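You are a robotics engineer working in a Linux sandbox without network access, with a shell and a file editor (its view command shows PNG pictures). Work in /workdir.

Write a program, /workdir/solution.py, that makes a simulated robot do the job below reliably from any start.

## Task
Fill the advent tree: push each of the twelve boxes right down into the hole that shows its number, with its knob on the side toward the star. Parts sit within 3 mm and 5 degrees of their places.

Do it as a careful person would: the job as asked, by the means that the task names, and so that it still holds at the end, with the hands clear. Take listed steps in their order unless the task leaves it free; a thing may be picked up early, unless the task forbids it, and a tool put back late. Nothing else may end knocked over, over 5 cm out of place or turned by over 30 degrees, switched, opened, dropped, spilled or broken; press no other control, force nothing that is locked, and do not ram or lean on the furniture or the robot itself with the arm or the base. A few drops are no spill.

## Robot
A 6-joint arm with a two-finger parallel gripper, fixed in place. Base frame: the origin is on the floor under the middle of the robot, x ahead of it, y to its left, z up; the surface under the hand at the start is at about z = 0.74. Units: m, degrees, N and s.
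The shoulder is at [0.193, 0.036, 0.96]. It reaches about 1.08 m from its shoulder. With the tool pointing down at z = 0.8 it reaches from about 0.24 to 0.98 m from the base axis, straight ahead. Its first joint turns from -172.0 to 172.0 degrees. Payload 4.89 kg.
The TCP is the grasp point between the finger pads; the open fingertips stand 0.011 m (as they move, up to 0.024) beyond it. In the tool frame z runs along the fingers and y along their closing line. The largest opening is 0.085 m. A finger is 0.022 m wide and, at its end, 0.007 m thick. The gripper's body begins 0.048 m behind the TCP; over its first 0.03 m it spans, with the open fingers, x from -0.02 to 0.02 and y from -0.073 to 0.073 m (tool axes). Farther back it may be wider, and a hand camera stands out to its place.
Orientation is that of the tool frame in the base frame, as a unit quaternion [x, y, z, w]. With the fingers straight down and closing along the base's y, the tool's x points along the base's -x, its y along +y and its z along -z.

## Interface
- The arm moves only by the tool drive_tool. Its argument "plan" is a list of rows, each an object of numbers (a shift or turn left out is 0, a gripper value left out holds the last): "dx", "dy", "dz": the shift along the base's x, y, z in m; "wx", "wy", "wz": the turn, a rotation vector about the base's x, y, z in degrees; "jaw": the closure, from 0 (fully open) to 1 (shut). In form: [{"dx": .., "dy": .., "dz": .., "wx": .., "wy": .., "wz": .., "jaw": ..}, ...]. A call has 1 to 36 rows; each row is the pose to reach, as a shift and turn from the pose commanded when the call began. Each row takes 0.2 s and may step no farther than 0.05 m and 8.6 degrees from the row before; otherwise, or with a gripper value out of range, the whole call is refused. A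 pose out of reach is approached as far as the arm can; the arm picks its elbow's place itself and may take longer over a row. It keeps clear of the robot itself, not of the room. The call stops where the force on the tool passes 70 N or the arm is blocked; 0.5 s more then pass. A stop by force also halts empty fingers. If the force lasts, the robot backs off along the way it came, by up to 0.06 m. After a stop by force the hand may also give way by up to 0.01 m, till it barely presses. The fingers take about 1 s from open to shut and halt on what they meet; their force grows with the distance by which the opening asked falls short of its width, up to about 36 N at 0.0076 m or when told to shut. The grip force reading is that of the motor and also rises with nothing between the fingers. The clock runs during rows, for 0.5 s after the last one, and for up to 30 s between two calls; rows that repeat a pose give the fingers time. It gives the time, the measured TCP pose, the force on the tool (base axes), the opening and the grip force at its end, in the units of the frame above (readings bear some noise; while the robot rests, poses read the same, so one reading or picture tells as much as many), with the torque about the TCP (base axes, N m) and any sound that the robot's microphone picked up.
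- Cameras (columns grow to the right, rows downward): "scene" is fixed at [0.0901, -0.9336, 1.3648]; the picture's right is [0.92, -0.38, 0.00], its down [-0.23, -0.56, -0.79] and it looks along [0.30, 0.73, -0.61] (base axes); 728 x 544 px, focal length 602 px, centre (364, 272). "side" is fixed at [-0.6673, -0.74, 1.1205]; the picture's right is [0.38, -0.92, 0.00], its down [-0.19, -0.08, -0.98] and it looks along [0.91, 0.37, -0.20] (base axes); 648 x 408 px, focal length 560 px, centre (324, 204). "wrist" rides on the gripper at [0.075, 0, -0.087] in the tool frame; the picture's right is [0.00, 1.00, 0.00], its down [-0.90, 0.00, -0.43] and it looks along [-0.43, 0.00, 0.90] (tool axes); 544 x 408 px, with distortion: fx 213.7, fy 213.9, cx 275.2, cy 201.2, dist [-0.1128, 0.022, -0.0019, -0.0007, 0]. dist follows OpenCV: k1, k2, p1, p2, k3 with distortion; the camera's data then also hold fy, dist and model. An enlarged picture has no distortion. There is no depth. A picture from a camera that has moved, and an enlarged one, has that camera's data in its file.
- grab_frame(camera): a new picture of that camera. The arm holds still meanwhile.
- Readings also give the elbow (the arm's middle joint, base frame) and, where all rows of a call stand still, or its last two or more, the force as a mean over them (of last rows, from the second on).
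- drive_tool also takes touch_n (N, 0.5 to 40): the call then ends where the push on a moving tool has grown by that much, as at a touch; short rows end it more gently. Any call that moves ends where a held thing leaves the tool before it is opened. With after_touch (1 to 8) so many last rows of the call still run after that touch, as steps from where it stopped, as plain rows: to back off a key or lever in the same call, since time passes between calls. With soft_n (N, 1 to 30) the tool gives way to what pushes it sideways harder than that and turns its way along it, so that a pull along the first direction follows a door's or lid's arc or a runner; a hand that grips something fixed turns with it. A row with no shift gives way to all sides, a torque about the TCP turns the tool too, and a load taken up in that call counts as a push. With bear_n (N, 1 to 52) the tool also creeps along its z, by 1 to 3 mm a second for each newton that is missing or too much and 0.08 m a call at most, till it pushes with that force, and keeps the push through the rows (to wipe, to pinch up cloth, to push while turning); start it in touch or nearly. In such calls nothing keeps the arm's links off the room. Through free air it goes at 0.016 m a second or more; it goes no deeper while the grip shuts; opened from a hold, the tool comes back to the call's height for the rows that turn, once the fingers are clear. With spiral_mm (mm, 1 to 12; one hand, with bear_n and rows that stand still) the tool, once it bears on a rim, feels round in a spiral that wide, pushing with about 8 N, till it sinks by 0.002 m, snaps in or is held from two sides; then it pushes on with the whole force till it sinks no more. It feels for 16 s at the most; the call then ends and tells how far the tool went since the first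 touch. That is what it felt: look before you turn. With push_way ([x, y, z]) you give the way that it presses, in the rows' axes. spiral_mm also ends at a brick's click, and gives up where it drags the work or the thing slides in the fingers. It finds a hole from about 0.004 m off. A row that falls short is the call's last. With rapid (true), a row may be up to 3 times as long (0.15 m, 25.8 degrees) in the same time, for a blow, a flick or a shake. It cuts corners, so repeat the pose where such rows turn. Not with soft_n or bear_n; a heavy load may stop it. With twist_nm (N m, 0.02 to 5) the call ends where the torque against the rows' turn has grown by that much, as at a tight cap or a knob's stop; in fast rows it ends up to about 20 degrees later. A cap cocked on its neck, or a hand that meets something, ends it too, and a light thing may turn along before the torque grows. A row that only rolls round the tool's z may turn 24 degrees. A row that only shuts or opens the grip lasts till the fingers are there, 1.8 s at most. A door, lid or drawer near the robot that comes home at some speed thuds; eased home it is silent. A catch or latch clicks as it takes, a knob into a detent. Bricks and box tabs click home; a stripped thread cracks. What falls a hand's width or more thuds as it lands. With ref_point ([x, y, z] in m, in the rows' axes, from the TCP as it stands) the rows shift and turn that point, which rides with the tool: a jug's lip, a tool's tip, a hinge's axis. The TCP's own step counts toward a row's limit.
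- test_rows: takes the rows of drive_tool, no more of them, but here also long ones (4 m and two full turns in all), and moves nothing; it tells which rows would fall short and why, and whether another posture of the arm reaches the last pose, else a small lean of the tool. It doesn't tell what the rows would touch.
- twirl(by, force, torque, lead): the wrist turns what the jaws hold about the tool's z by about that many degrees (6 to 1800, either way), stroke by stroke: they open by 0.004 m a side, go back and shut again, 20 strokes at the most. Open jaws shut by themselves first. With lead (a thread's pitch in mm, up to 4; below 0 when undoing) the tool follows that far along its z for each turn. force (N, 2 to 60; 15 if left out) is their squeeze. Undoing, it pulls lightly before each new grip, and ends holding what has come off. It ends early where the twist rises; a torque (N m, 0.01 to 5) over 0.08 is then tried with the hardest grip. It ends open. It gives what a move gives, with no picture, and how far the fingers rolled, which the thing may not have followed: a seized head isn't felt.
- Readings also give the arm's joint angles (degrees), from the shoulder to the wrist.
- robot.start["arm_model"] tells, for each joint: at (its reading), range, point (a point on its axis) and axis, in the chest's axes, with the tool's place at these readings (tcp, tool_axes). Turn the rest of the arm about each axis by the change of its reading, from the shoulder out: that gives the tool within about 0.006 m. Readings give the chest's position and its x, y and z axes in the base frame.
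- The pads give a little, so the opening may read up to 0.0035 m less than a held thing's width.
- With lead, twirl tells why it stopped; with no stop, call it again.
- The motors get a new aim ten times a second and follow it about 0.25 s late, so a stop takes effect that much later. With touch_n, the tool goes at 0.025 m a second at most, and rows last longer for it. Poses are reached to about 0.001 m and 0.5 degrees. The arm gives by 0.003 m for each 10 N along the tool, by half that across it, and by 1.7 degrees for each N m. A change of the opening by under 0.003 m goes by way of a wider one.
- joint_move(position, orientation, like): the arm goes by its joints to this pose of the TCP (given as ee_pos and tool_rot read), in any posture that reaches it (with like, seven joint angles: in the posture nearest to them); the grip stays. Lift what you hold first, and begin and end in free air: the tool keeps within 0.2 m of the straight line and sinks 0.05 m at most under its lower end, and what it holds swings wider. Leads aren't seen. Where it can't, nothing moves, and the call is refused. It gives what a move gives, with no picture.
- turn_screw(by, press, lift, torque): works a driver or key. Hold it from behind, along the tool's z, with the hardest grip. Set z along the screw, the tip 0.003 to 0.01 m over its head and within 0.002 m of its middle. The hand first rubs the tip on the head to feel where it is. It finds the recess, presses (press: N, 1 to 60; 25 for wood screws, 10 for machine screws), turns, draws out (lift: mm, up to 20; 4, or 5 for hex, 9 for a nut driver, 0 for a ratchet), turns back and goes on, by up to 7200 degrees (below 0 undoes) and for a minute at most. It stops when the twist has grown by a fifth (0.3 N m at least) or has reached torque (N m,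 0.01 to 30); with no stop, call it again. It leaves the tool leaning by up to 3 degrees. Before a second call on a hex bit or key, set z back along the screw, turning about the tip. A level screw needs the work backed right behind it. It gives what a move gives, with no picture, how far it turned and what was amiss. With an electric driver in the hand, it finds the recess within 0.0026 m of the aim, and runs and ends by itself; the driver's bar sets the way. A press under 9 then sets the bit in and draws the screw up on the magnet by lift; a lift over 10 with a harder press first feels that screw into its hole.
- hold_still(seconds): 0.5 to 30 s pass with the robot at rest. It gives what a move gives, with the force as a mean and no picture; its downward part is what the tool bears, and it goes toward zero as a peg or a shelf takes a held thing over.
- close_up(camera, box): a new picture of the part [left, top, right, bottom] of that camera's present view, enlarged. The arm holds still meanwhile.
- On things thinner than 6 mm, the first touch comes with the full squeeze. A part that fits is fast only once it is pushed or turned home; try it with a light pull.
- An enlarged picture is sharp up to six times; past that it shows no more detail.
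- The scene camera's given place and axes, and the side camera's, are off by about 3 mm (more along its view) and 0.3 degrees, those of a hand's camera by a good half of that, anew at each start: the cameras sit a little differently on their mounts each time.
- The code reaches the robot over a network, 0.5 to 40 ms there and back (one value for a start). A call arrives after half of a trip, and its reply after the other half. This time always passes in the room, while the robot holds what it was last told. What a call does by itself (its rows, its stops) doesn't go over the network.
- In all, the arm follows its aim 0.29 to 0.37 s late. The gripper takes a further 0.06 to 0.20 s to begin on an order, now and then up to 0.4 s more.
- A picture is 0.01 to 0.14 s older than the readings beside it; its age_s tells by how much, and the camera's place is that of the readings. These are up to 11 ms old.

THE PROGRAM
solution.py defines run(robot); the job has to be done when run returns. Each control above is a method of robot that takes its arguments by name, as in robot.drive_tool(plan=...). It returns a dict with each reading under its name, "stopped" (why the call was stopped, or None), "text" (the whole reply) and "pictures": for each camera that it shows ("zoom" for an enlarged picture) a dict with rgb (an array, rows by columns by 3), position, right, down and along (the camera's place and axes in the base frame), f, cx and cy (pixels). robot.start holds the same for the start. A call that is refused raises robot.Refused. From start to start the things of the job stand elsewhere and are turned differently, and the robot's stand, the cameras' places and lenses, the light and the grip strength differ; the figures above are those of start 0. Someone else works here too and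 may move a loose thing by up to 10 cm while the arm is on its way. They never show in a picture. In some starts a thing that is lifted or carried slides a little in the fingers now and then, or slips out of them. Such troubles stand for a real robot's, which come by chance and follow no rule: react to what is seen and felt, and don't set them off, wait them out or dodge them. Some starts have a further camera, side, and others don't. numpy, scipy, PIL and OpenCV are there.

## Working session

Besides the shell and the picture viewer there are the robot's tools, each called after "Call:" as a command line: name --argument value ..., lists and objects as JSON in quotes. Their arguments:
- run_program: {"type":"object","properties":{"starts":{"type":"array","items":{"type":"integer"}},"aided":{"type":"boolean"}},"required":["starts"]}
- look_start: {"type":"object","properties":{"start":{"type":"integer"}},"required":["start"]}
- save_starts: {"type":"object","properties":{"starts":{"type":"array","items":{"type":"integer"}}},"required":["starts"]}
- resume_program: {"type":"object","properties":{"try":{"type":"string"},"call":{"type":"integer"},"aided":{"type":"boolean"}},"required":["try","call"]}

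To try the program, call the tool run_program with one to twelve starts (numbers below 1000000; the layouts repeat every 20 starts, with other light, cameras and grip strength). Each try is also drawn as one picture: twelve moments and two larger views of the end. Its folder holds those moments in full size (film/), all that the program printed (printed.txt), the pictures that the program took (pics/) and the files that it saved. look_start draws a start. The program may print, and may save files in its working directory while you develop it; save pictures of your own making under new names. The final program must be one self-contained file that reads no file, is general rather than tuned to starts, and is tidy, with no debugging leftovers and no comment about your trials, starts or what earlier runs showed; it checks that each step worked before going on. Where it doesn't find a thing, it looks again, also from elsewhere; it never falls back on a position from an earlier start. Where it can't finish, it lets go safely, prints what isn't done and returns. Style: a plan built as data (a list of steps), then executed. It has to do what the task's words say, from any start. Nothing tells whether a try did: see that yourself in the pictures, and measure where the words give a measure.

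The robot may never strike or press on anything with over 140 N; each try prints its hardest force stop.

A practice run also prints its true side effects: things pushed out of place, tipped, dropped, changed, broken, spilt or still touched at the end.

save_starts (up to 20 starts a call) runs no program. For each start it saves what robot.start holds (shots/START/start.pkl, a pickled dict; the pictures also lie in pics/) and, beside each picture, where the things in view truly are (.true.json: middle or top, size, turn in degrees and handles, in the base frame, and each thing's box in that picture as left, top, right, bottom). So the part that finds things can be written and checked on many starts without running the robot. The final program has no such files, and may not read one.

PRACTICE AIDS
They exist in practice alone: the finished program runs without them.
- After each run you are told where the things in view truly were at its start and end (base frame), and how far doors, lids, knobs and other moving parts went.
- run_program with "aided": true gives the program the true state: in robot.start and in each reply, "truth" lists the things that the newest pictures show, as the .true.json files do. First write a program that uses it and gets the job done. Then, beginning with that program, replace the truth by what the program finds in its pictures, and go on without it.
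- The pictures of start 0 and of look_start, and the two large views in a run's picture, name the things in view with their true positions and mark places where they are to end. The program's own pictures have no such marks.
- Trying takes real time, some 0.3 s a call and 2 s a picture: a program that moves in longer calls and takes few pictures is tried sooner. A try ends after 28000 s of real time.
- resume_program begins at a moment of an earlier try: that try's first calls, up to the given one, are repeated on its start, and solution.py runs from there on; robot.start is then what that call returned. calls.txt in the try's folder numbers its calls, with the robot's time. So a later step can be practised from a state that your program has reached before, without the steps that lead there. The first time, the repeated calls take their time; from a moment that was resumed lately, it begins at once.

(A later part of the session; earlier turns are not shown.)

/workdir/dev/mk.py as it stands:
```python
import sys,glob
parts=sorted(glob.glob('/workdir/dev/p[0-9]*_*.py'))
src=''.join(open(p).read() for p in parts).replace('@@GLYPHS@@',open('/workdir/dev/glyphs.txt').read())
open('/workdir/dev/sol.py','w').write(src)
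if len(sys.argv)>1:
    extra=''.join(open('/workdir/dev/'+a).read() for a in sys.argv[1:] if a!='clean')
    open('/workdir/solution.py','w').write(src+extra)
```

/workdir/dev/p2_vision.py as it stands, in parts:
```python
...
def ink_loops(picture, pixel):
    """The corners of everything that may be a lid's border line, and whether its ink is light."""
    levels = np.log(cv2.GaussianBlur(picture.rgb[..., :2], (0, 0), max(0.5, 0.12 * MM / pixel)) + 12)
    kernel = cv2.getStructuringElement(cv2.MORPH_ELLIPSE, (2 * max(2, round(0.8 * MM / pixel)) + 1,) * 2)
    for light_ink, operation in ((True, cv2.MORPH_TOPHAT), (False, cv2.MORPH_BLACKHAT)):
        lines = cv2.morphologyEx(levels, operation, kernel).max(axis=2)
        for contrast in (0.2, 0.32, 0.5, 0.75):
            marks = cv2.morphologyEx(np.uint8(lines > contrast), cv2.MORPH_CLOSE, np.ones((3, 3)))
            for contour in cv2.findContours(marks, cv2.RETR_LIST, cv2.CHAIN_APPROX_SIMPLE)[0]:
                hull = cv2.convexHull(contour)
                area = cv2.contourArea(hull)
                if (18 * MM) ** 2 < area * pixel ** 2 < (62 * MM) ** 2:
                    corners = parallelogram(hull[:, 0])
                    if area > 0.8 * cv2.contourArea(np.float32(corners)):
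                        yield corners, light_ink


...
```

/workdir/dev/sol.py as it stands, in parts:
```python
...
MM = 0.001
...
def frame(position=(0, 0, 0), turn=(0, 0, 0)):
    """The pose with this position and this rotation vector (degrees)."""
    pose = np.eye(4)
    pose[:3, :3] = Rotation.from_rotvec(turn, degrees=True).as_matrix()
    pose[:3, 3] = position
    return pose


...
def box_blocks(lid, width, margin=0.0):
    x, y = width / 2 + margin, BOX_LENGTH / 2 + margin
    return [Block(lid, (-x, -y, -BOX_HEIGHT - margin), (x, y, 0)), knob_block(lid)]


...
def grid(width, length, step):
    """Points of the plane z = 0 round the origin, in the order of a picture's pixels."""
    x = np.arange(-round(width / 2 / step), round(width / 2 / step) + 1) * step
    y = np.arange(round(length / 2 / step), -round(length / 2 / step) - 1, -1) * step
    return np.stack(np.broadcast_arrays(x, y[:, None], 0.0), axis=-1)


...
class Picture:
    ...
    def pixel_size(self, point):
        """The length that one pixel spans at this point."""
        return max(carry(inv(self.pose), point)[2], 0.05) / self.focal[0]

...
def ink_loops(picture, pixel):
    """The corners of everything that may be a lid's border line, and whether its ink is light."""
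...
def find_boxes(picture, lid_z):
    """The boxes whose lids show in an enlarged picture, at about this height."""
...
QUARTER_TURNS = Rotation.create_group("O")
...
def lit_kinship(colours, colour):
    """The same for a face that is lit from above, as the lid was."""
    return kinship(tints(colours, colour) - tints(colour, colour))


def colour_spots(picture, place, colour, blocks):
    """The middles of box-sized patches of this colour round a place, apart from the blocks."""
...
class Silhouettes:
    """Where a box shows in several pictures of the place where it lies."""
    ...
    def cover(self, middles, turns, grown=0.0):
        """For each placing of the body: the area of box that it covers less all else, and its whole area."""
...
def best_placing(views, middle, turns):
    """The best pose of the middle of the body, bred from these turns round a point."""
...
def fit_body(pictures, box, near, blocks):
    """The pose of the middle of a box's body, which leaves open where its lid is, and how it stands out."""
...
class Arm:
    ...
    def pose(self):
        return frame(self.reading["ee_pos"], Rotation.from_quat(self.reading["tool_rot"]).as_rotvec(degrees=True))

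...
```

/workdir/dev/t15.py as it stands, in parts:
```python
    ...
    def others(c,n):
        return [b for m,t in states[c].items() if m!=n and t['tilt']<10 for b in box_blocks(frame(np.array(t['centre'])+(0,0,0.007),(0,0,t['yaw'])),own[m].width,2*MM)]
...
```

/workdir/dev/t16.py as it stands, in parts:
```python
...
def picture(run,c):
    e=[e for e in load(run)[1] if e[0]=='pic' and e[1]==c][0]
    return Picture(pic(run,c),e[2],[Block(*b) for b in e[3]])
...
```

```bash
cd /workdir/dev; cat p4_job.py; cat lg.py t15.py t16.py t17.py
```

```text
# ---------------------------------------------------------------- the job

class Job:
    """What is known of the tree and the boxes, and the steps that work on them."""

    def __init__(self, robot):
        self.robot, self.arm = robot, Arm(robot)
        self.tree = None
        self.holes = {}         # number: the hole that shows it
        self.boxes = {}         # number: the box as it was last seen
        self.homes = {}         # number: where the box first stood
        self.located = set()    # loose boxes that are taken to be where they were last seen
        self.seated = set()
        self.held = None        # the box in the fingers, with its pose in the tool's frame
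        self.inspected = False

    # ---- places

    @property
    def rim_z(self):
        return TABLE_Z + 0.04 if self.tree is None else self.tree[2, 3]

    @property
    def loose_lid_z(self):
        return self.rim_z - TREE_HEIGHT + BOX_HEIGHT

    @property
    def travel_z(self):
        """The tool's height at which a box that hangs by its knob clears all other knobs."""
        return self.rim_z + 0.082

    def seat(self, number, tree=None):
        """The pose of a box that is right down in its hole."""
        hole = self.holes[number]
        return (self.tree if tree is None else tree) @ frame((hole.x, hole.y, BOX_HEIGHT - HOLE_DEPTH))

    def seated_blocks(self, tree=None, margin=0.3 * MM):
        return [block for number in self.seated
                for block in box_blocks(self.seat(number, tree), self.holes[number].width, margin)]

    def other_blocks(self, number, margin=0.0):
        """The seated boxes and the loose ones, all but this one."""
        loose = [self.boxes[other] for other in self.located - {number}]
        return self.seated_blocks(margin=margin) + [block for box in loose
                                                    for block in box_blocks(box.pose, box.width, margin)]

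    def viewpoint(self, place, height, back=0.0, pitch=0.0):
        """The tool's pose with the camera this high over a place, and this far along its -y."""
        tool = levelled(place) @ frame(turn=(pitch, 0, 0)) @ HAND_DOWN
        tool[:3, 3] = carry(levelled(place), (0, -back, height)) - tool[:3, :3] @ self.arm.camera[:3, 3]
        radius = norm(tool[:2, 3])
        tool[:2, 3] *= np.clip(radius, *VIEW_RADII) / radius
        return self.arm.within_wrist_range(tool)

    def go(self, target, **options):
        stopped = self.arm.move(target, **options)
        if stopped:
            raise Trouble(f"the move was {stopped}")

    def travel(self, target, opening=None, **guard):
        """Go up, across and down to a pose."""
        high = max(self.travel_z, min(self.arm.pose[2, 3], target[2, 3]))
        if self.arm.pose[2, 3] < high - 5 * MM:
            self.go(at_height(self.arm.pose, high), **guard)
        if target[2, 3] < high - 12 * MM:
            self.go(at_height(target, high), **guard)
        self.go(target, opening=opening, **guard)

    def look(self, place, width, length):
        """A picture of a rectangle round a place, in which what the hand holds is known to be in the way."""
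        held = box_blocks(self.arm.pose @ self.held.pose, self.held.width, MM) if self.held else ()
        return self.arm.look(patch(place, width, length), held)

    # ---- the tree

    def view_tree(self, guess, turn=0.0, pitch=0.0):
        """A picture of the whole tree from the side of its foot, or turned and pitched from there."""
        back = 0 if self.held else 0.24 * np.tan(np.radians(22 + pitch))
        self.travel(self.viewpoint(guess @ frame(turn=(0, 0, turn)), 0.24, back, pitch))
        return self.look(guess, 0.22, 0.24)

    def tree_guesses(self):
        """Rough poses of the tree: from the cameras as they stand, then from places round about."""
        middle = np.r_[self.arm.pose[:2, 3], self.rim_z]
        if self.tree is not None:
            self.travel(self.viewpoint(self.tree, 0.32))
        for camera in ("wrist", "scene"):
            yield spot_tree(self.arm.glance(camera), middle, 1.2)
        bearing = np.degrees(np.arctan2(middle[1], middle[0]))
        for turn in (0, 30, -30, 60, -60):
            place = frame(turn=(0, 0, bearing + turn - 90)) @ frame((0, 0.62, self.rim_z))
            self.travel(self.viewpoint(place, 0.36, 0.1))
            yield spot_tree(self.arm.glance("wrist"), place[:3, 3], 0.8)

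    def find_tree(self):
        for guess in self.tree_guesses():
            if guess.support > 0.4:
                picture = self.view_tree(guess.pose)
                rough = spot_tree(picture, guess.pose[:3, 3], 0.3).pose
                fit = fit_tree(picture, rough, self.seated_blocks(rough), level=bool(self.holes))
                if fit.support > 0.5 and lean(fit.pose) < 3:
                    self.tree = at_height(levelled(fit.pose), self.rim_z if self.holes else fit.pose[2, 3])
                    return
        raise Trouble("no picture shows the tree")

    def calibrate(self):
        """Find how the hand's camera really sits, from views of the tree from several sides."""
        views = []
        for turn, pitch in ((0, 16), (60, 0), (0, -14), (-60, 0), (0, 0)):
            picture = self.view_tree(self.tree, turn, pitch)
            fit = fit_tree(picture, self.tree, level=False)
            if fit.support < 0.5:
                self.find_tree()
                raise Trouble("the tree was not where it had been seen")
            views.append((picture.given, inv(picture.pose) @ fit.pose))

        def misfit(x):
            mount, tree = frame(x[:3], x[3:6]), frame(x[6:9], (0, 0, x[9])) @ self.tree
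            gaps = [inv(tree) @ given @ mount @ seen for given, seen in views]
            return np.concatenate([np.r_[gap[:3, 3] / (0.2 * MM), turn_of(gap) / 0.06] for gap in gaps]
                                  + [x[:3] / (3 * MM), x[3:6] / 0.3])

        best = least_squares(misfit, np.zeros(10), x_scale=[MM] * 3 + [0.1] * 3 + [MM] * 3 + [0.1])
        if abs(best.fun[:-6]).max() > 6:
            raise Trouble("the views of the tree do not agree")
        self.arm.mount = frame(best.x[:3], best.x[3:6])
        self.tree = frame(best.x[6:9], (0, 0, best.x[9])) @ self.tree

    def follow_tree(self, picture):
        """The tree as this picture shows it, or None; it is loose, so every look corrects its place."""
        fit = fit_tree(picture, self.tree, self.seated_blocks())
        if fit.support < 0.45:
            return None
        self.tree = at_height(levelled(fit.pose), self.rim_z)
        return fit.pose

    def survey(self, place, height, back, length):
        """A picture across the tree round a place, and the tree's pose as it shows there."""
        self.travel(self.viewpoint(place, height, back))
        picture = self.look(place, 0.22, length)
        tree = self.follow_tree(picture)
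        if tree is None:
            self.find_tree()
            raise Trouble("the tree was not where it had been seen")
        return picture, tree

    def read_holes(self):
        scores = np.zeros((len(HOLES), len(NUMBERS)))
        for height, back in ((0.24, 0.1), (0.28, 0.04), (0.3, 0.14)):
            picture, tree = self.survey(self.tree, height, back, 0.24)
            scores = np.maximum(scores, [read_floor(picture, tree, hole) for hole in HOLES])
            places, numbers = linear_sum_assignment(-scores)
            if scores[places, numbers].min() > 0.65:
                self.holes = {NUMBERS[number]: HOLES[place] for place, number in zip(places, numbers)}
                return
        raise Trouble("the numbers in the holes cannot be read")

    # ---- finding boxes

    def note(self, boxes):
        """Take in sightings; a doubtful one counts only for a box that stands and has no better one."""
        for box in boxes:
            number = box.number
            better = number not in self.located or box.score > self.boxes[number].score
            if number in self.seated or box.width != self.holes[number].width:
                continue
            if box.score > 0.88 or (better and lean(box.pose) < 20):
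                self.boxes[number] = box
                self.located.add(number)
                self.homes.setdefault(number, box.pose[:3, 3])

    def search(self, wanted, near):
        """Look down on patch after patch round a place, till the wanted boxes have been located."""
        middle = frame(np.r_[near[:2, 3], self.loose_lid_z], (0, 0, heading(self.tree)))
        studied = []
        for lattice, back in ((middle, 0.0), (middle @ frame((0.085, 0.055, 0)), 0.08)):
            for column, row in spiral(2):
                if self.located.issuperset(wanted):
                    return
                place = lattice @ frame((0.17 * column, 0.11 * row, 0))
                self.travel(self.viewpoint(place, 0.28, back))
                picture = self.look(place, 0.24, 0.18)
                self.note(find_boxes(picture, self.loose_lid_z))
                for number in (set(wanted) & set(self.boxes)) - self.located:
                    others = self.other_blocks(number, 2 * MM)
                    for spot in colour_spots(picture, raised(place, 0.01), self.boxes[number].colour, others):
                        if number not in self.located and all(norm(spot - old) > 0.03 for old in studied):
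                            studied.append(spot)
                            self.study(number, spot)
        if not self.located.issuperset(wanted):
            raise Hopeless(f"no picture shows the boxes {sorted(set(wanted) - self.located)}")

    def study(self, number, spot):
        """Look at a spot from above and from four sides, for this box's lid or else its shape."""
        place, pictures = frame(spot, (0, 0, heading(self.tree))), []
        for turn, back in ((0, 0.0), (0, 0.17), (90, 0.17), (180, 0.17), (270, 0.17)):
            self.travel(self.viewpoint(place @ frame(turn=(0, 0, turn)), 0.24, back), FULL_OPENING)
            pictures.append(self.look(place, 0.15, 0.15))
            self.note(find_boxes(pictures[-1], self.loose_lid_z))
            if number in self.located:
                return
        box = self.boxes[number]
        fit = fit_fallen(pictures, box, spot, self.other_blocks(number, 2 * MM), tree_blocks(self.tree))
        if fit.support > 0.5:
            self.boxes[number] = box._replace(pose=fit.pose, score=0.0)
            self.located.add(number)

    def find_all_boxes(self):
        self.search(NUMBERS, self.tree)

    # ---- taking a box and setting it down

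    def knob_grip(self, box):
        return self.arm.within_wrist_range(box.pose @ KNOB_GRIP)

    def room_for_hand(self, tool, opening, blocks):
        near = [block for block in blocks if clearance(tool[None, :3, 3], [block]) < 0.16]
        return clearance(carry(tool, hand_points(opening)), near)

    def knob_is_free(self, box):
        grip, blocks = self.knob_grip(box), self.other_blocks(box.number) + tree_blocks(self.tree)
        return (tilt(grip) < GREATEST_TILT and self.room_for_hand(grip, KNOB_OPENING, blocks) > -3 * MM
                and self.arm.reaches(grip))

    def approach(self, box):
        """Bring the open hand over a box's knob; the box as seen from there, or None if it has moved."""
        self.travel(self.knob_grip(box) @ frame((0, 0, -0.052)), KNOB_OPENING)
        picture = self.look(box.pose, box.width + 0.04, BOX_LENGTH + 0.03)
        seen = refit_box(picture, box, box.pose, 4 * MM)
        if seen and np.less(apart(box.pose, seen.pose), (8 * MM, 10)).all():
            return seen
        self.note([seen] if seen else find_boxes(picture, box.pose[2, 3]))
        return None

    def take(self, box, grip, span):
        """Feel the way to a grip, and shut the fingers on a part of the box that is this wide."""
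        self.inspected = False
        for _ in range(2):
            if apart(self.arm.pose, grip)[0] > 1.2 * MM:
                self.arm.move(grip, pace=0.005, touch_n=5)
        if apart(self.arm.pose, grip)[0] > 3 * MM:
            raise Trouble("the fingers do not get round the box")
        self.arm.set_opening(0)
        if abs(self.arm.gap + MM - span) > 3 * MM + span / 8:
            raise Trouble(f"the fingers shut to {self.arm.gap / MM:.0f} mm, not to {span / MM:.0f} mm")
        self.held = box._replace(pose=inv(self.arm.pose) @ box.pose)

    def first_in_reach(self, options, what):
        """The best of the options, (merit, tool's pose, ...), whose pose the arm reaches."""
        for option in sorted(options, key=lambda option: -option[0])[:60]:
            if self.arm.reaches(option[1]):
                return option[1:]
        raise Trouble(f"there is no {what} within reach")

    def stand_up(self, box):
        """Take a box that lies over or is hemmed in wherever there is room, and stand it in the open."""
        blocks = self.other_blocks(box.number) + box_blocks(box.pose, box.width) + tree_blocks(self.tree)[1:]
        floor = min(self.rim_z - TREE_HEIGHT, points_in(box_blocks(box.pose, box.width))[:, 2].min())
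        blocks.append(Block(frame((0, 0, floor)), (-2, -2, -1), (2, 2, 0)))
        options = []
        for grip in side_grips(box.width):
            tool = box.pose @ grip.pose
            if tilt(tool) < GREATEST_TILT:
                room = self.room_for_hand(tool, grip.span + 0.013, blocks)
                left_over = max(0, tilt(grip.pose) - GREATEST_TILT)
                if room > 0:
                    merit = 12 * min(room / MM, 3) + grip.merit - left_over - tilt(tool) / 3
                    options.append((merit - abs(self.arm.spin_to(tool)) / 100, tool, grip.span))
        tool, span = self.first_in_reach(options, "free grip on the fallen box")
        self.travel(tool @ frame((0, 0, -0.06)), span + 0.013, touch_n=10)
        self.take(box, tool, span)
        self.carry_to_free_spot()
        self.set_down()

    def carry_to_free_spot(self):
        """Hold the box just over a free spot among the boxes' first places, as upright as can be."""
        hand = inv(self.held.pose)
        axis = np.cross(hand[:3, 2], (0, 0, -1))
        posture = frame(turn=axis / max(norm(axis), 1e-9) * max(0, tilt(hand) - GREATEST_TILT))
        posture = posture @ frame((0, 0, BOX_HEIGHT / 2))
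        body = points_in(box_blocks(posture, self.held.width))
        z = self.rim_z - TREE_HEIGHT - body[:, 2].min()
        blocks = self.other_blocks(self.held.number) + tree_blocks(self.tree)[1:]
        spots = [np.r_[(first + second)[:2] / 2, z] for first, second in pairs(self.homes.values(), 2)]
        options = []
        for spot in sorted(spots, key=lambda spot: -min(clearance(spot[None], blocks), 0.07))[:25]:
            for turn in range(0, 360, 30):
                place = frame(spot, (0, 0, turn))
                tool = place @ posture @ hand
                room = min(clearance(carry(place, body), blocks),
                           self.room_for_hand(tool, round(self.arm.gap + 0.016, 3), blocks))
                outward = norm((carry(tool, (0.03, 0, -0.15)) - self.tree[:3, 3])[:2])
                if room > 0:
                    options.append((min(room, 0.025) - outward / 10 - abs(self.arm.spin_to(tool)) / 1e5, tool))
        tool, = self.first_in_reach(options, "free spot for the box")
        for pose in (self.arm.pose, tool):
            self.travel(at_height(pose, self.travel_z + 0.03), touch_n=10)
        self.travel(raised(tool, 0.012), touch_n=10)

    def set_down(self):
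        """Lower the held box till it touches, and let it go."""
        box = self.arm.pose @ self.held.pose
        drop = points_in(box_blocks(box, self.held.width))[:, 2].min() - TABLE_Z + 5 * MM
        self.arm.move(raised(self.arm.pose, -drop), pace=0.004, touch_n=4)
        self.let_go()

    def let_go(self):
        """Open the fingers a little if they are shut, and raise the hand."""
        if self.held:
            self.boxes[self.held.number] = self.held._replace(pose=self.arm.pose @ self.held.pose)
            self.held = None
        if self.arm.squeezing:
            self.arm.set_opening(max(self.arm.gap + 0.015, KNOB_OPENING))
        self.arm.move(at_height(self.arm.pose, max(self.travel_z, self.arm.pose[2, 3] + 0.02)), pace=0.02)

    def holding(self):
        return self.held is not None and self.arm.gap > 6 * MM

    def make_safe(self):
        """After trouble: set down what is still held, open the hand and raise it."""
        if self.held:
            self.arm.set_opening(0)
        if self.holding():
            try:
                self.carry_to_free_spot()
            except Trouble as trouble:
                print(f"setting box {self.held.number} aside: {trouble}")
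                self.arm.set_opening(0)
        if self.holding():
            self.set_down()
        else:
            self.let_go()

    # ---- putting a box into its hole

    def pick(self, number):
        for _ in range(6):
            self.search([number], self.boxes[number].pose if number in self.boxes else self.tree)
            self.located.remove(number)
            box = self.boxes[number]
            if not self.knob_is_free(box):
                self.stand_up(box)
            elif box := self.approach(box):
                self.take(box, self.knob_grip(box), 2 * KNOB_RADIUS)
                self.see_held()
                return
        raise Trouble("the box does not stand still within reach")

    def see_held(self):
        """Measure how the box sits in the fingers, and give its pose as it hangs now."""
        if not self.holding():
            raise Trouble(f"the fingers hold no knob (opening {self.arm.gap / MM:.1f} mm)")
        guess = self.arm.pose @ self.held.pose
        picture = self.arm.look(patch(guess @ frame((0, -0.004, 0)), self.held.width + 0.016, 0.052))
        for drop, turn, tip in product((0, 5), (0, 10, -10, 22, -22), (0, 12, -12)):
            knob = guess @ frame((0, KNOB_Y, -drop * MM), (tip, 0, turn))
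            box = refit_box(picture, self.held, knob @ frame((0, -KNOB_Y, 0)), 3 * MM)
            if box:
                self.held = box._replace(pose=inv(self.arm.pose) @ box.pose)
                if tilt(self.held.pose) > 20:
                    raise Trouble("the box hangs askew in the fingers")
                return box.pose
        raise Trouble("the box cannot be made out in the fingers")

    def see_hole(self, number):
        """The poses of the held box and of its seat as seen from here; the latter may be None."""
        box = self.see_held()
        tree = self.follow_tree(self.look(self.seat(number) @ frame((0, -0.02, 0)), 0.15, 0.11))
        return box, None if tree is None else self.seat(number, tree)

    def line_up(self, number):
        """Hold the box just over its hole, square to it."""
        corners = patch(frame((0, 0, -BOX_HEIGHT)), self.held.width, BOX_LENGTH)
        self.travel(at_height(self.seat(number) @ inv(self.held.pose), self.travel_z))
        for attempt in range(8):
            box, seat = self.see_hole(number)
            if seat is None:
                self.find_tree()
                self.travel(at_height(self.seat(number) @ inv(self.held.pose), self.travel_z))
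                continue
            target = raised(seat, HOLE_DEPTH + 4 * MM)
            offset = abs(carry(inv(target) @ box, corners) - corners)[:, :2].max()
            if np.less((*apart(target, box), offset), (2.5 * MM, 0.8, (0.6 + 0.1 * attempt) * MM)).all():
                return
            if offset > 8 * MM:
                target = raised(seat, HOLE_DEPTH + 0.026)
            self.go(target @ inv(self.held.pose), pace=0.01)
        raise Trouble("the box does not line up with its hole")

    def push_home(self, number):
        for _ in range(4):
            self.line_up(number)
            self.arm.move(raised(self.arm.pose, -HOLE_DEPTH - 0.012), pace=0.004, touch_n=8)
            box, seat = self.see_hole(number)
            if seat is not None and (inv(seat) @ box)[2, 3] < 0.8 * MM:
                return
        raise Trouble("the box does not go down into its hole")

    def fill_hole(self, number):
        if number not in self.seated:
            self.pick(number)
            self.push_home(number)
            self.let_go()
            self.seated.add(number)

    def inspect(self):
        """See for every box that it shows its hole's number and sits right down in it."""
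        if self.inspected:
            return
        good = set()
        for row in sorted({hole.y for hole in HOLES}):
            picture, tree = self.survey(self.tree @ frame((0, row, 0)), 0.22, 0.06, 0.11)
            for number in (number for number in self.boxes if self.holes[number].y == row):
                seat = self.seat(number, tree)
                box = refit_box(picture, self.boxes[number], seat, 2 * MM, seated=True)
                if box and np.less(apart(seat, box.pose), (2 * MM, 3)).all():
                    good.add(number)
        self.seated, self.located, self.inspected = good, self.located - good, True

    def withdraw(self):
        self.travel(self.viewpoint(self.tree, 0.3, 0.1), FULL_OPENING)


# ---------------------------------------------------------------- the plan

Step = namedtuple("Step", "title action arguments tries vital", defaults=((), 3, False))


def build_plan():
    fill = [Step(f"put box {number} into its hole", Job.fill_hole, (number,), 6) for number in NUMBERS]
    check = Step("check every box", Job.inspect)
    return [Step("find the tree", Job.find_tree, vital=True),
            Step("calibrate the hand's camera", Job.calibrate, vital=True),
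            Step("read the numbers in the holes", Job.read_holes, vital=True),
            Step("find the boxes", Job.find_all_boxes),
            *fill, check,
            *fill, check,
            Step("withdraw the hand", Job.withdraw)]


def execute(job, step):
    """Try a step till it works; after each failed try the hand is left empty and clear."""
    for _ in range(step.tries):
        try:
            step.action(job, *step.arguments)
            return True
        except (Trouble, job.robot.Refused, ValueError, cv2.error) as trouble:
            print(f"{step.title}: {trouble}")
            job.make_safe()
            if isinstance(trouble, Hopeless):
                break
    return False


def run(robot):
    job = Job(robot)
    for step in build_plan():
        if not execute(job, step) and step.vital:
            break
    missing = [number for number in NUMBERS if number not in job.seated]
    if missing:
        print(f"Not done: the boxes {missing} were not seen to sit in their holes.")
    elif not job.inspected:
        print("All twelve boxes went into their holes, but the last check could not be made.")
    else:
        print("Done: all twelve boxes sit right down in their holes.")
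import pickle, cv2, numpy as np, sys, glob, json, functools
sys.path.insert(0,'/workdir/dev')
from mont import mont
def load(run):
    return pickle.load(open('/workdir/runs/%s/log.pkl'%run,'rb'))
@functools.lru_cache(None)
def index(run):
    calls=[int(l.split()[0]) for l in open('/workdir/runs/%s/calls.txt'%run) if 'close_up' in l or 'grab_frame' in l]
    files=sorted((f for f in glob.glob('/workdir/runs/%s/pics/*.png'%run) if '/000_' not in f),key=lambda f:int(f.split('/')[-1].split('_')[0]))
    assert len(calls)==len(files),(len(calls),len(files))
    return dict(zip(calls,files))
def pic(run,i,cam='wrist'):
    f=index(run)[i] if i else '/workdir/runs/%s/pics/000_%s.png'%(run,cam)
    return dict(json.load(open(f[:-3]+'json')),rgb=cv2.imread(f)[...,::-1].copy())
def reading(L,i):
    while 'ee_pos' not in L[i][2]: i-=1
    return L[i][2]
if __name__=='__main__':
    run=sys.argv[1]; cols=int(sys.argv[2])
    ims=[]
    for a in sys.argv[3:]:
        if ':' in a: run,a=a.split(':')
        im=pic(run,int(a))['rgb'][...,::-1].copy(); cv2.putText(im,a,(5,25),0,0.9,(255,255,0),2); ims.append(im)
    mont(ims,cols,"/workdir/m1.png",size=None if cols<4 else (400,330))
from lg import *
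from sol import *
import re
NAMES='zero one two three four five six seven eight nine ten eleven twelve'.split()
spots=[];studies=[]
for run in sys.argv[2:]:
    L,E=load(run); P={e[1]:e for e in E if e[0]=='pic'}
    def picture(c): return Picture(pic(run,c),P[c][2],[Block(*b) for b in P[c][3]])
    cs=sorted(index(run)); own={}
    txt=open('/workdir/runs/%s/printed.txt'%run).read()
    first=int(re.search(r'#(\d+) picked',txt).group(1))
    for m in re.finditer(r'#(\d+) saw (.*)',txt):
        c=int(m.group(1))
        if c<first:
            for b in find_boxes(picture(c),0.777):
                if b.score>0.88 or b.number not in own: own[b.number]=b
    trees=[(e[1],e[6][0]) for e in E if e[0]=='tree' and e[6][1]>0.5]
    state={}; states={}
    for i,l in enumerate(L):
        for t in l[2].get('truth',[]):
            w=t['name'].split()
            if w[0]=='day': state[NAMES.index(w[1])]=t
        states[i]=dict(state)
    def others(c,n):
        return [b for m,t in states[c].items() if m!=n and t['tilt']<10 for b in box_blocks(frame(np.array(t['centre'])+(0,0,0.007),(0,0,t['yaw'])),own[m].width,2*MM)]
    lost={}; cur=None; last=0
    for line in txt.split('\n'):
        m=re.match(r'\s*#(\d+)',line)
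        if m: last=int(m.group(1))
        m=re.match(r'put box (\d+) into its hole: INDUCED',line)
        if m: lost[last]=int(m.group(1))
        m=re.match(r'#(\d+) studied (\d+) \[(.*?)\] \w+ .* s(.*)',line)
        if m and '#%s shape'%m.group(1) in txt:
            c,n=int(m.group(1)),int(m.group(2)); k=cs.index(c)
            studies.append(dict(run=run,n=n,calls=cs[k-4:k+1],near=np.array(m.group(3).split(),float)/1000,truth=states[c][n],own=own[n],others=others(c,n),tree=[t for cc,t in trees if cc<c][-1]))
    for c in cs:
        if c<first or L[c][0]!='close_up': continue
        p=picture(c)
        if abs(p.eye[2]-1.057)<0.006:
            n=lost[max(k for k in lost if k<c)]
            if run=='010_start28' and c>1200: n=6
            ax=p.pose[:3,:3]@np.r_[(np.array(p.rgb.shape[1::-1])/2-p.centre)/p.focal,1]; mid=p.eye+ax*(0.787-p.eye[2])/ax[2]
            place=frame(mid,(0,0,np.degrees(np.arctan2(p.pose[1,0],p.pose[0,0]))))
            spots.append(dict(run=run,c=c,n=n,place=place,own=own[n],truth=states[c][n],others=others(c,n)))
pickle.dump((spots,studies),open(sys.argv[1],'wb')); print(len(spots),len(studies))
from lg import *
from sol import *
np.set_printoptions(suppress=True,precision=2,linewidth=200)
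spots,studies=pickle.load(open('/tmp/rec1.pkl','rb'))
load=functools.lru_cache(None)(load)
def picture(run,c):
    e=[e for e in load(run)[1] if e[0]=='pic' and e[1]==c][0]
    return Picture(pic(run,c),e[2],[Block(*b) for b in e[3]])
if __name__=='__main__':
  pos=[];neg={}
  for s in spots:
    p=picture(s['run'],s['c']); pts,q=colour_spots(p,s['place'],s['own'].colour,s['others'])
    t=np.array(s['truth']['centre']); t[2]+=0.01; t=p.eye+(t-p.eye)*(0.787-p.eye[2])/(t[2]-p.eye[2])
    d=norm(pts[:,:2]-t[:2],axis=1); loc=carry(inv(s['place']),t)
    if abs(loc[0])<0.1 and abs(loc[1])<0.07 and s['truth']['tilt']>45: pos.append((s['run'][-2:],s['c'],s['n'],round(float(q[d<0.03].max(initial=0)),2)))
    neg.setdefault((s['run'][-2:],s['n']),[]).extend(q[d>0.04].round(2).tolist())
  print(sorted(pos,key=lambda x:x[3]))
  for k,v in neg.items():
    if v: print(k,sum((s['run'][-2:],s['n'])==k for s in spots),len(v),sorted(v)[::-1][:14])
from t16 import *
import sol,time
neg=[]
def alike(s):
    out=[]
    col={1:'r',2:'g',3:'c',4:'k',5:'g',6:'r',7:'c',8:'g',9:'c',10:'k',11:'r',12:'k'}
    return s['others']
for i,s in enumerate(studies):
    t=np.array(s['truth']['centre']); real=norm(t[:2]-s['near'][:2])<0.04
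    if (not real and (i%3 or len(sys.argv)>1)) or (sys.argv[1:] and str(i) not in sys.argv[1:]): continue
    ps=[picture(s['run'],c) for c in s['calls']]; t0=time.time()
    f=fit_fallen(ps,s['own'],s['near'],alike(s),s['others']+tree_blocks(s['tree']))
    if real: print(i,s['run'][-2:],s['n'],s['calls'][-1],'q',sol._Q,'lean %.0f/%d'%(lean(f.pose),s['truth']['tilt']),((carry(f.pose,(0,0,-0.007))-t)*1000).round(1),'%.0fs'%(time.time()-t0),flush=True)
    else: neg.append((*sol._Q,s['n'],i))
print(sorted(neg)[::-1][:8]); print(sorted(neg,key=lambda x:-x[1])[:8])
```

```bash
cd /workdir/dev; cat > t19.py <<'EOF'
from t16 import *
run='010_start25'
for c in (356,369):
    p=picture(run,c)
    size=np.array(p.rgb.shape[1::-1]); axis=p.pose[:3,:3]@np.r_[(size/2-p.centre)/p.focal,1]
    pixel=p.pixel_size(p.eye+axis*(0.777-p.eye[2])/axis[2]); print(c,size,pixel*1000,p.focal)
    im=np.uint8(p.rgb[...,::-1]).copy()
    for corners,light in ink_loops(p,pixel):
        cv2.polylines(im,[np.int32(corners)],True,(255,0,0) if light else (0,0,255),1)
    print([(b.number,round(b.score,2)) for b in find_boxes(p,0.777)])
    cv2.imwrite('/workdir/m%d.png'%(1 if c==356 else 2),im)
EOF
python3 t19.py
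```

```text
356 [544 410] 0.5082694046715553 [487. 487.]
[(6, np.float64(0.97))]
369 [544 410] 0.43426664470341336 [512.6 512.6]
[(1, np.float64(0.98)), (2, np.float64(0.97)), (6, np.float64(0.97)), (3, np.float64(0.97))]
```

View /workdir/m1.png

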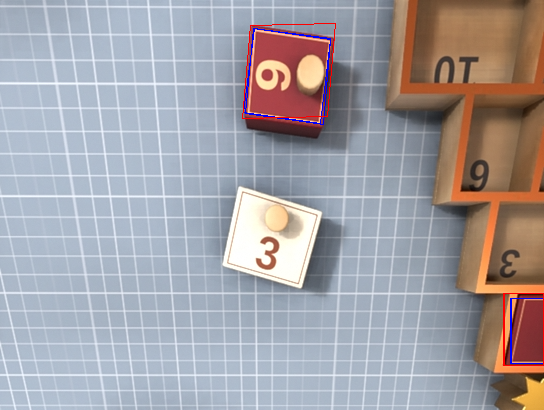

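```bash
cd /workdir/dev; cat > t20.py <<'EOF'
from t16 import *
run='010_start25'
p=picture(run,356); pixel=0.000508
levels = np.log(cv2.GaussianBlur(p.rgb[..., :2], (0, 0), max(0.5, 0.12 * MM / pixel)) + 12)
kernel = cv2.getStructuringElement(cv2.MORPH_ELLIPSE, (2 * max(2, round(0.8 * MM / pixel)) + 1,) * 2)
lines = cv2.morphologyEx(levels, cv2.MORPH_BLACKHAT, kernel).max(axis=2)
print(p.rgb[235,222:245].astype(int).T); print(lines[235,222:245]); print(lines[185:210,280])
ims=[np.uint8(p.rgb[170:300,205:335,::-1])]+[np.dstack([np.uint8(lines[170:300,205:335]>c)*255]*3) for c in (0.08,0.12,0.2)]
cv2.imwrite('/workdir/m1.png',cv2.resize(np.hstack(ims),None,fx=3,fy=3,interpolation=0))
EOF
python3 t20.py
```

```text
[[127 125 122 121 119 124 194 255 255 255 255 216 255 255 255 255 255 255 255 255 255 255 255]
 [138 136 132 129 127 128 195 255 255 255 240 193 253 254 255 255 255 254 255 255 255 255 255]
 [151 150 146 143 138 134 193 254 249 246 223 174 239 249 253 253 253 252 253 253 252 251 251]]
[0.04 0.05 0.04 0.05 0.09 0.03 0.   0.   0.   0.01 0.07 0.21 0.04 0.   0.   0.   0.   0.   0.   0.   0.   0.   0.  ]
[0.   0.01 0.01 0.01 0.01 0.   0.01 0.01 0.03 0.06 0.   0.   0.03 0.03 0.   0.   0.   0.   0.24 0.13 0.06 0.07 0.01 0.   0.  ]
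```

View /workdir/m1.png

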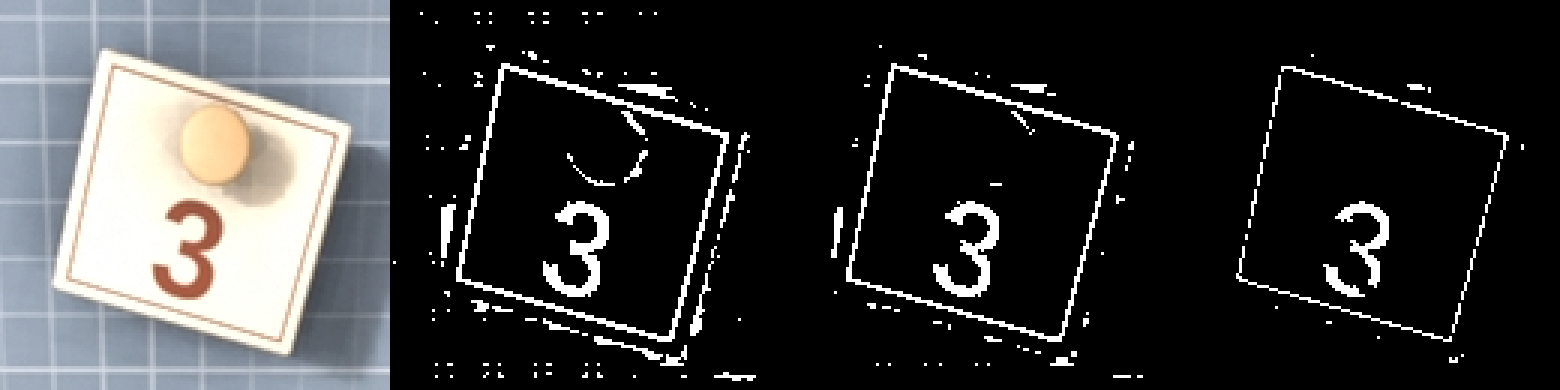

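```bash
cd /workdir/dev; python3 - <<'EOF'
import re
s=open('p2_vision.py').read()
s=s.replace("""        for contrast in (0.2, 0.32, 0.5, 0.75):
""","""        for contrast in (0.2, 0.32, 0.5, 0.75 if light_ink else 0.11):
""")
open('p2_vision.py','w').write(s)
EOF
python3 mk.py; python3 t19.py
cat > t21.py <<'EOF'
from t16 import *
for s in spots:
    if s['run']=='010_start25' and s['c'] in (356,369):
        print(s['n'],s['own'].colour,s['truth']); p=picture(s['run'],s['c'])
        print(colour_spots(p,s['place'],s['own'].colour,s['others']), lit_kinship(np.array([[255,255,252.],[150,170,190]]),s['own'].colour))
print({(s['run'][-2:],s['n']):s['own'].colour for s in spots})
EOF
python3 t21.py
```

```text
356 [544 410] 0.5082694046715553 [487. 487.]
[(6, np.float64(0.97)), (3, np.float64(0.97))]
369 [544 410] 0.43426664470341336 [512.6 512.6]
[(1, np.float64(0.98)), (2, np.float64(0.97)), (6, np.float64(0.97)), (3, np.float64(0.97))]
3 [237.31 215.81 190.96] {'name': 'day three box', 'centre': [0.438, -0.376, 0.77], 'size': [0.044, 0.038, 0.042], 'yaw': 30.0, 'tilt': 0, 'foot_top_z': [0.749, 0.791]}
[[ 0.43 -0.37  0.79]] [0.71 0.2 ]
{('25', 1): array([180.14,  77.37,  81.  ], dtype=float32), ('25', 2): array([56.94, 83.79, 66.17], dtype=float32), ('25', 3): array([237.31, 215.81, 190.96], dtype=float32), ('25', 4): array([75.08, 68.25, 67.  ], dtype=float32), ('25', 5): array([58.91, 84.  , 66.  ], dtype=float32), ('25', 6): array([169.68,  63.81,  66.32], dtype=float32), ('25', 7): array([254.86, 254.46, 229.19], dtype=float32), ('25', 8): array([ 78.44, 105.79,  84.55], dtype=float32), ('25', 9): array([247.66, 226.86, 201.43], dtype=float32), ('25', 10): array([77.41, 71.94, 71.64], dtype=float32), ('25', 11): array([158.  ,  57.62,  59.5 ], dtype=float32), ('25',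 12): array([74.34, 68.03, 66.  ], dtype=float32), ('26', 1): array([124.  ,  45.19,  44.3 ], dtype=float32), ('26', 2): array([56.97, 77.3 , 59.1 ], dtype=float32), ('26', 3): array([237.19, 216.87, 185.48], dtype=float32), ('26', 4): array([50.91, 45.74, 42.15], dtype=float32), ('26', 5): array([44.  , 65.  , 46.83], dtype=float32), ('26', 6): array([137.71,  53.46,  53.88], dtype=float32), ('26', 7): array([230.65, 207.41, 173.91], dtype=float32), ('26', 8): array([59.33, 80.15, 62.  ], dtype=float32), ('26', 9): array([232.43, 208.19, 175.21], dtype=float32), ('26', 10): array([54.  , 49.32, 47.18], dtype=float32), ('26', 11): array([137.59,  54.27,  52.88], dtype=float32), ('26', 12): array([50.62, 45.44, 42.97], dtype=float32), ('28', 1): array([119.43,  49.48,  50.1 ], dtype=float32), ('28', 2): array([48.  , 68.01, 51.91], dtype=float32), ('28', 3): array([215.03, 200.33, 172.99], dtype=float32), ('28', 4): array([43.94, 39.91, 36.54], dtype=float32), ('28', 5): array([37.15, 57.31, 40.62], dtype=float32), ('28', 6): array([96.  , 37.88, 37.12], dtype=float32), ('28', 7): array([179.76, 166.13, 140.17], dtype=float32), ('28', 8): array([48.75, 64.96, 49.74], dtype=float32), ('28', 9): array([165.61, 151.89, 128.25], dtype=float32), ('28', 10): array([47.11, 44.62, 43.12], dtype=float32), ('28', 11): array([101.65,  42.02,  39.28], dtype=float32), ('28', 12): array([47.72, 44.72, 41.63], dtype=float32)}
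```

```bash
cd /workdir/dev; python3 - <<'EOF'
s=open('t15.py').read()
s=s.replace("""    lost={}""","""    def alike(c,n):
        out=[]
        for m,t in states[c].items():
            if m!=n and t['tilt']<10 and lit_kinship(own[m].colour,own[n].colour)>0.2:
                pose=frame(np.array(t['centre'])+(0,0,0.007),(0,0,t['yaw'])); bl=box_blocks(pose,own[m].width,2*MM)
                out+=bl
        return out
    lost={}""")
s=s.replace("others=others(c,n)","others=others(c,n),alike=alike(c,n)")
open('t15.py','w').write(s)
EOF
time python3 t15.py /tmp/rec1.pkl 010_start25 010_start26 010_start28
cat > t17.py <<'EOF'
from t16 import *
import sol,time
neg=[]
def flat(body):
    k=abs(body[2,:3]).argmax(); v=body[:3,k]*np.sign(body[2,k]); ax=np.cross(v,(0,0,1)); ang=np.degrees(np.arcsin(norm(ax)))
    out=frame(turn=ax/max(norm(ax),1e-9)*ang)@body; out[:3,3]=body[:3,3]; return out,ang
def q(v,body):
    (inside, area), (wider, wider_area) = (v.cover(body[None, :3, 3], body[None, :3, :3], grown) for grown in (0, 5 * MM))
    return float((inside / area - (wider - inside) / (wider_area - area))[0] / 2)
for i,s in enumerate(studies):
    t=np.array(s['truth']['centre']); real=norm(t[:2]-s['near'][:2])<0.04
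    if (not real and (i%3 or len(sys.argv)>1)) or (sys.argv[1:] and str(i) not in sys.argv[1:]): continue
    ps=[picture(s['run'],c) for c in s['calls']]; t0=time.time()
    box,near=s['own'],s['near']
    views = Silhouettes(ps, box, near, None, s['alike'])
    space = np.stack([grid(0.08, 0.08, 2 * MM) + near + (0, 0, z * MM) for z in range(-30, 51, 2)])
    solid = gaussian_filter(sum(views.levels(space.reshape(len(space), -1, 3))).reshape(space.shape[:3]), 4)
    body = best_placing(views, space.reshape(-1, 3)[solid.argmax()], Rotation.random(1000, 0).as_matrix())
    body = best_placing(views, body[:3, 3], body[:3, :3] @ QUARTER_TURNS.as_matrix())
    b2=fit_body(ps,box,near,s['alike']).pose
    if real: print(i,s['run'][-2:],s['n'],s['calls'][-1],'tilt',s['truth']['tilt'],'| one: q %.2f off-flat %.0f'%(q(views,body),flat(body)[1]),((body[:3,3]-t)*1000).round(1),'| EM: q %.2f off-flat %.0f'%(q(views,b2),flat(b2)[1]),((b2[:3,3]-t)*1000).round(1),flush=True)
    else: neg.append((round(q(views,body),2),s['n'],i))
print(sorted(neg)[::-1][:8])
EOF
python3 t17.py
```

```text
259 109
0 25 1 146 tilt 90 | one: q 0.81 off-flat 1 [-0.1  7.3  1.8] | EM: q 0.80 off-flat 1 [-0.   7.4  1.4]
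1 25 3 244 tilt 149 | one: q 0.90 off-flat 32 [-3.9  1.3  7.5] | EM: q 0.89 off-flat 31 [-3.5  1.3  7.2]
2 25 3 258 tilt 149 | one: q 0.87 off-flat 30 [-3.3  1.8  6.7] | EM: q 0.88 off-flat 30 [-3.4  1.8  6.6]
3 25 3 285 tilt 140 | one: q 0.89 off-flat 38 [-3.2 -1.9  6.2] | EM: q 0.90 off-flat 39 [-3.4 -1.8  6.4]
4 25 3 317 tilt 90 | one: q 0.90 off-flat 0 [-3.5 -5.5  1.3] | EM: q 0.91 off-flat 0 [-3.2 -5.7  1.6]
6 25 6 498 tilt 90 | one: q 0.91 off-flat 1 [-1.4  7.7  1.7] | EM: q 0.89 off-flat 2 [-1.4  8.   1. ]
7 25 7 571 tilt 80 | one: q 0.87 off-flat 9 [-6.2  1.4  0.9] | EM: q 0.86 off-flat 10 [-5.9  1.   0.7]
8 25 8 655 tilt 90 | one: q 0.73 off-flat 0 [2.3 7.5 1.8] | EM: q 0.71 off-flat 1 [2.5 7.5 1.2]
9 25 9 717 tilt 90 | one: q 0.47 off-flat 34 [ 1.4  9.1 -8.7] | EM: q 0.45 off-flat 25 [ 0.4  7.8 -5.7]
58 25 11 1441 tilt 149 | one: q 1.07 off-flat 31 [-2.3  2.7  7.1] | EM: q 1.08 off-flat 31 [-2.2  2.5  7.2]
59 25 11 1469 tilt 90 | one: q 0.98 off-flat 1 [0.2 7.5 1.6] | EM: q 0.97 off-flat 0 [0.1 7.4 1.4]
60 25 12 1531 tilt 90 | one: q 0.75 off-flat 2 [-4.9  4.5  0.5] | EM: q 0.76 off-flat 1 [-5.1  4.1  1. ]
61 25 9 1591 tilt 90 | one: q 0.53 off-flat 35 [ 0.1  9.  -4.6] | EM: q 0.59 off-flat 2 [-2.2  6.6  2.1]
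62 25 9 1616 tilt 90 | one: q 0.72 off-flat 4 [ 6.6  3.1 -0.1] | EM: q 0.73 off-flat 1 [6.6 2.3 1.8]
63 26 4 180 tilt 90 | one: q 0.91 off-flat 2 [-0.3  7.9  0.2] | EM: q 0.91 off-flat 1 [-0.3  7.9  0.4]
64 26 6 323 tilt 90 | one: q 0.92 off-flat 1 [-4.1  6.5  0.8] | EM: q 0.90 off-flat 0 [-4.1  6.5  0.6]
65 26 7 389 tilt 149 | one: q 1.14 off-flat 28 [-2.3  3.4  5.9] | EM: q 1.12 off-flat 31 [-2.4  3.9  5.9]
66 26 7 417 tilt 90 | one: q 0.86 off-flat 2 [-7.   3.4  0.4] | EM: q 0.83 off-flat 1 [-6.4  4.3  0.9]
67 26 12 685 tilt 90 | one: q 0.91 off-flat 1 [-4.4 -4.5  0.2] | EM: q 0.91 off-flat 0 [-4.2 -4.5  0.4]
68 28 2 117 tilt 90 | one: q 0.87 off-flat 1 [-6.6 -0.1  2.2] | EM: q 0.85 off-flat 1 [-6.4 -0.2  1.3]
69 28 5 286 tilt 148 | one: q 0.95 off-flat 31 [-1.3 -3.   5.9] | EM: q 0.92 off-flat 33 [-1.9 -3.4  5.7]
70 28 5 315 tilt 90 | one: q 0.96 off-flat 0 [-5.6 -2.8  1.3] | EM: q 0.95 off-flat 0 [-5.6 -3.4  1.6]
101 28 9 994 tilt 90 | one: q 0.74 off-flat 1 [-2.7 -5.4  2.5] | EM: q 0.74 off-flat 0 [-3.  -5.6  2.3]
102 28 11 1132 tilt 90 | one: q 0.91 off-flat 1 [1.9 7.8 2.1] | EM: q 0.89 off-flat 1 [2.  7.6 1.7]
Still running in the background as job /tmp/bash_jobs.1000/3feda8244967 (pid 2115).
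real	2m0.370s
user	1m49.434s
sys	0m5.529s
```

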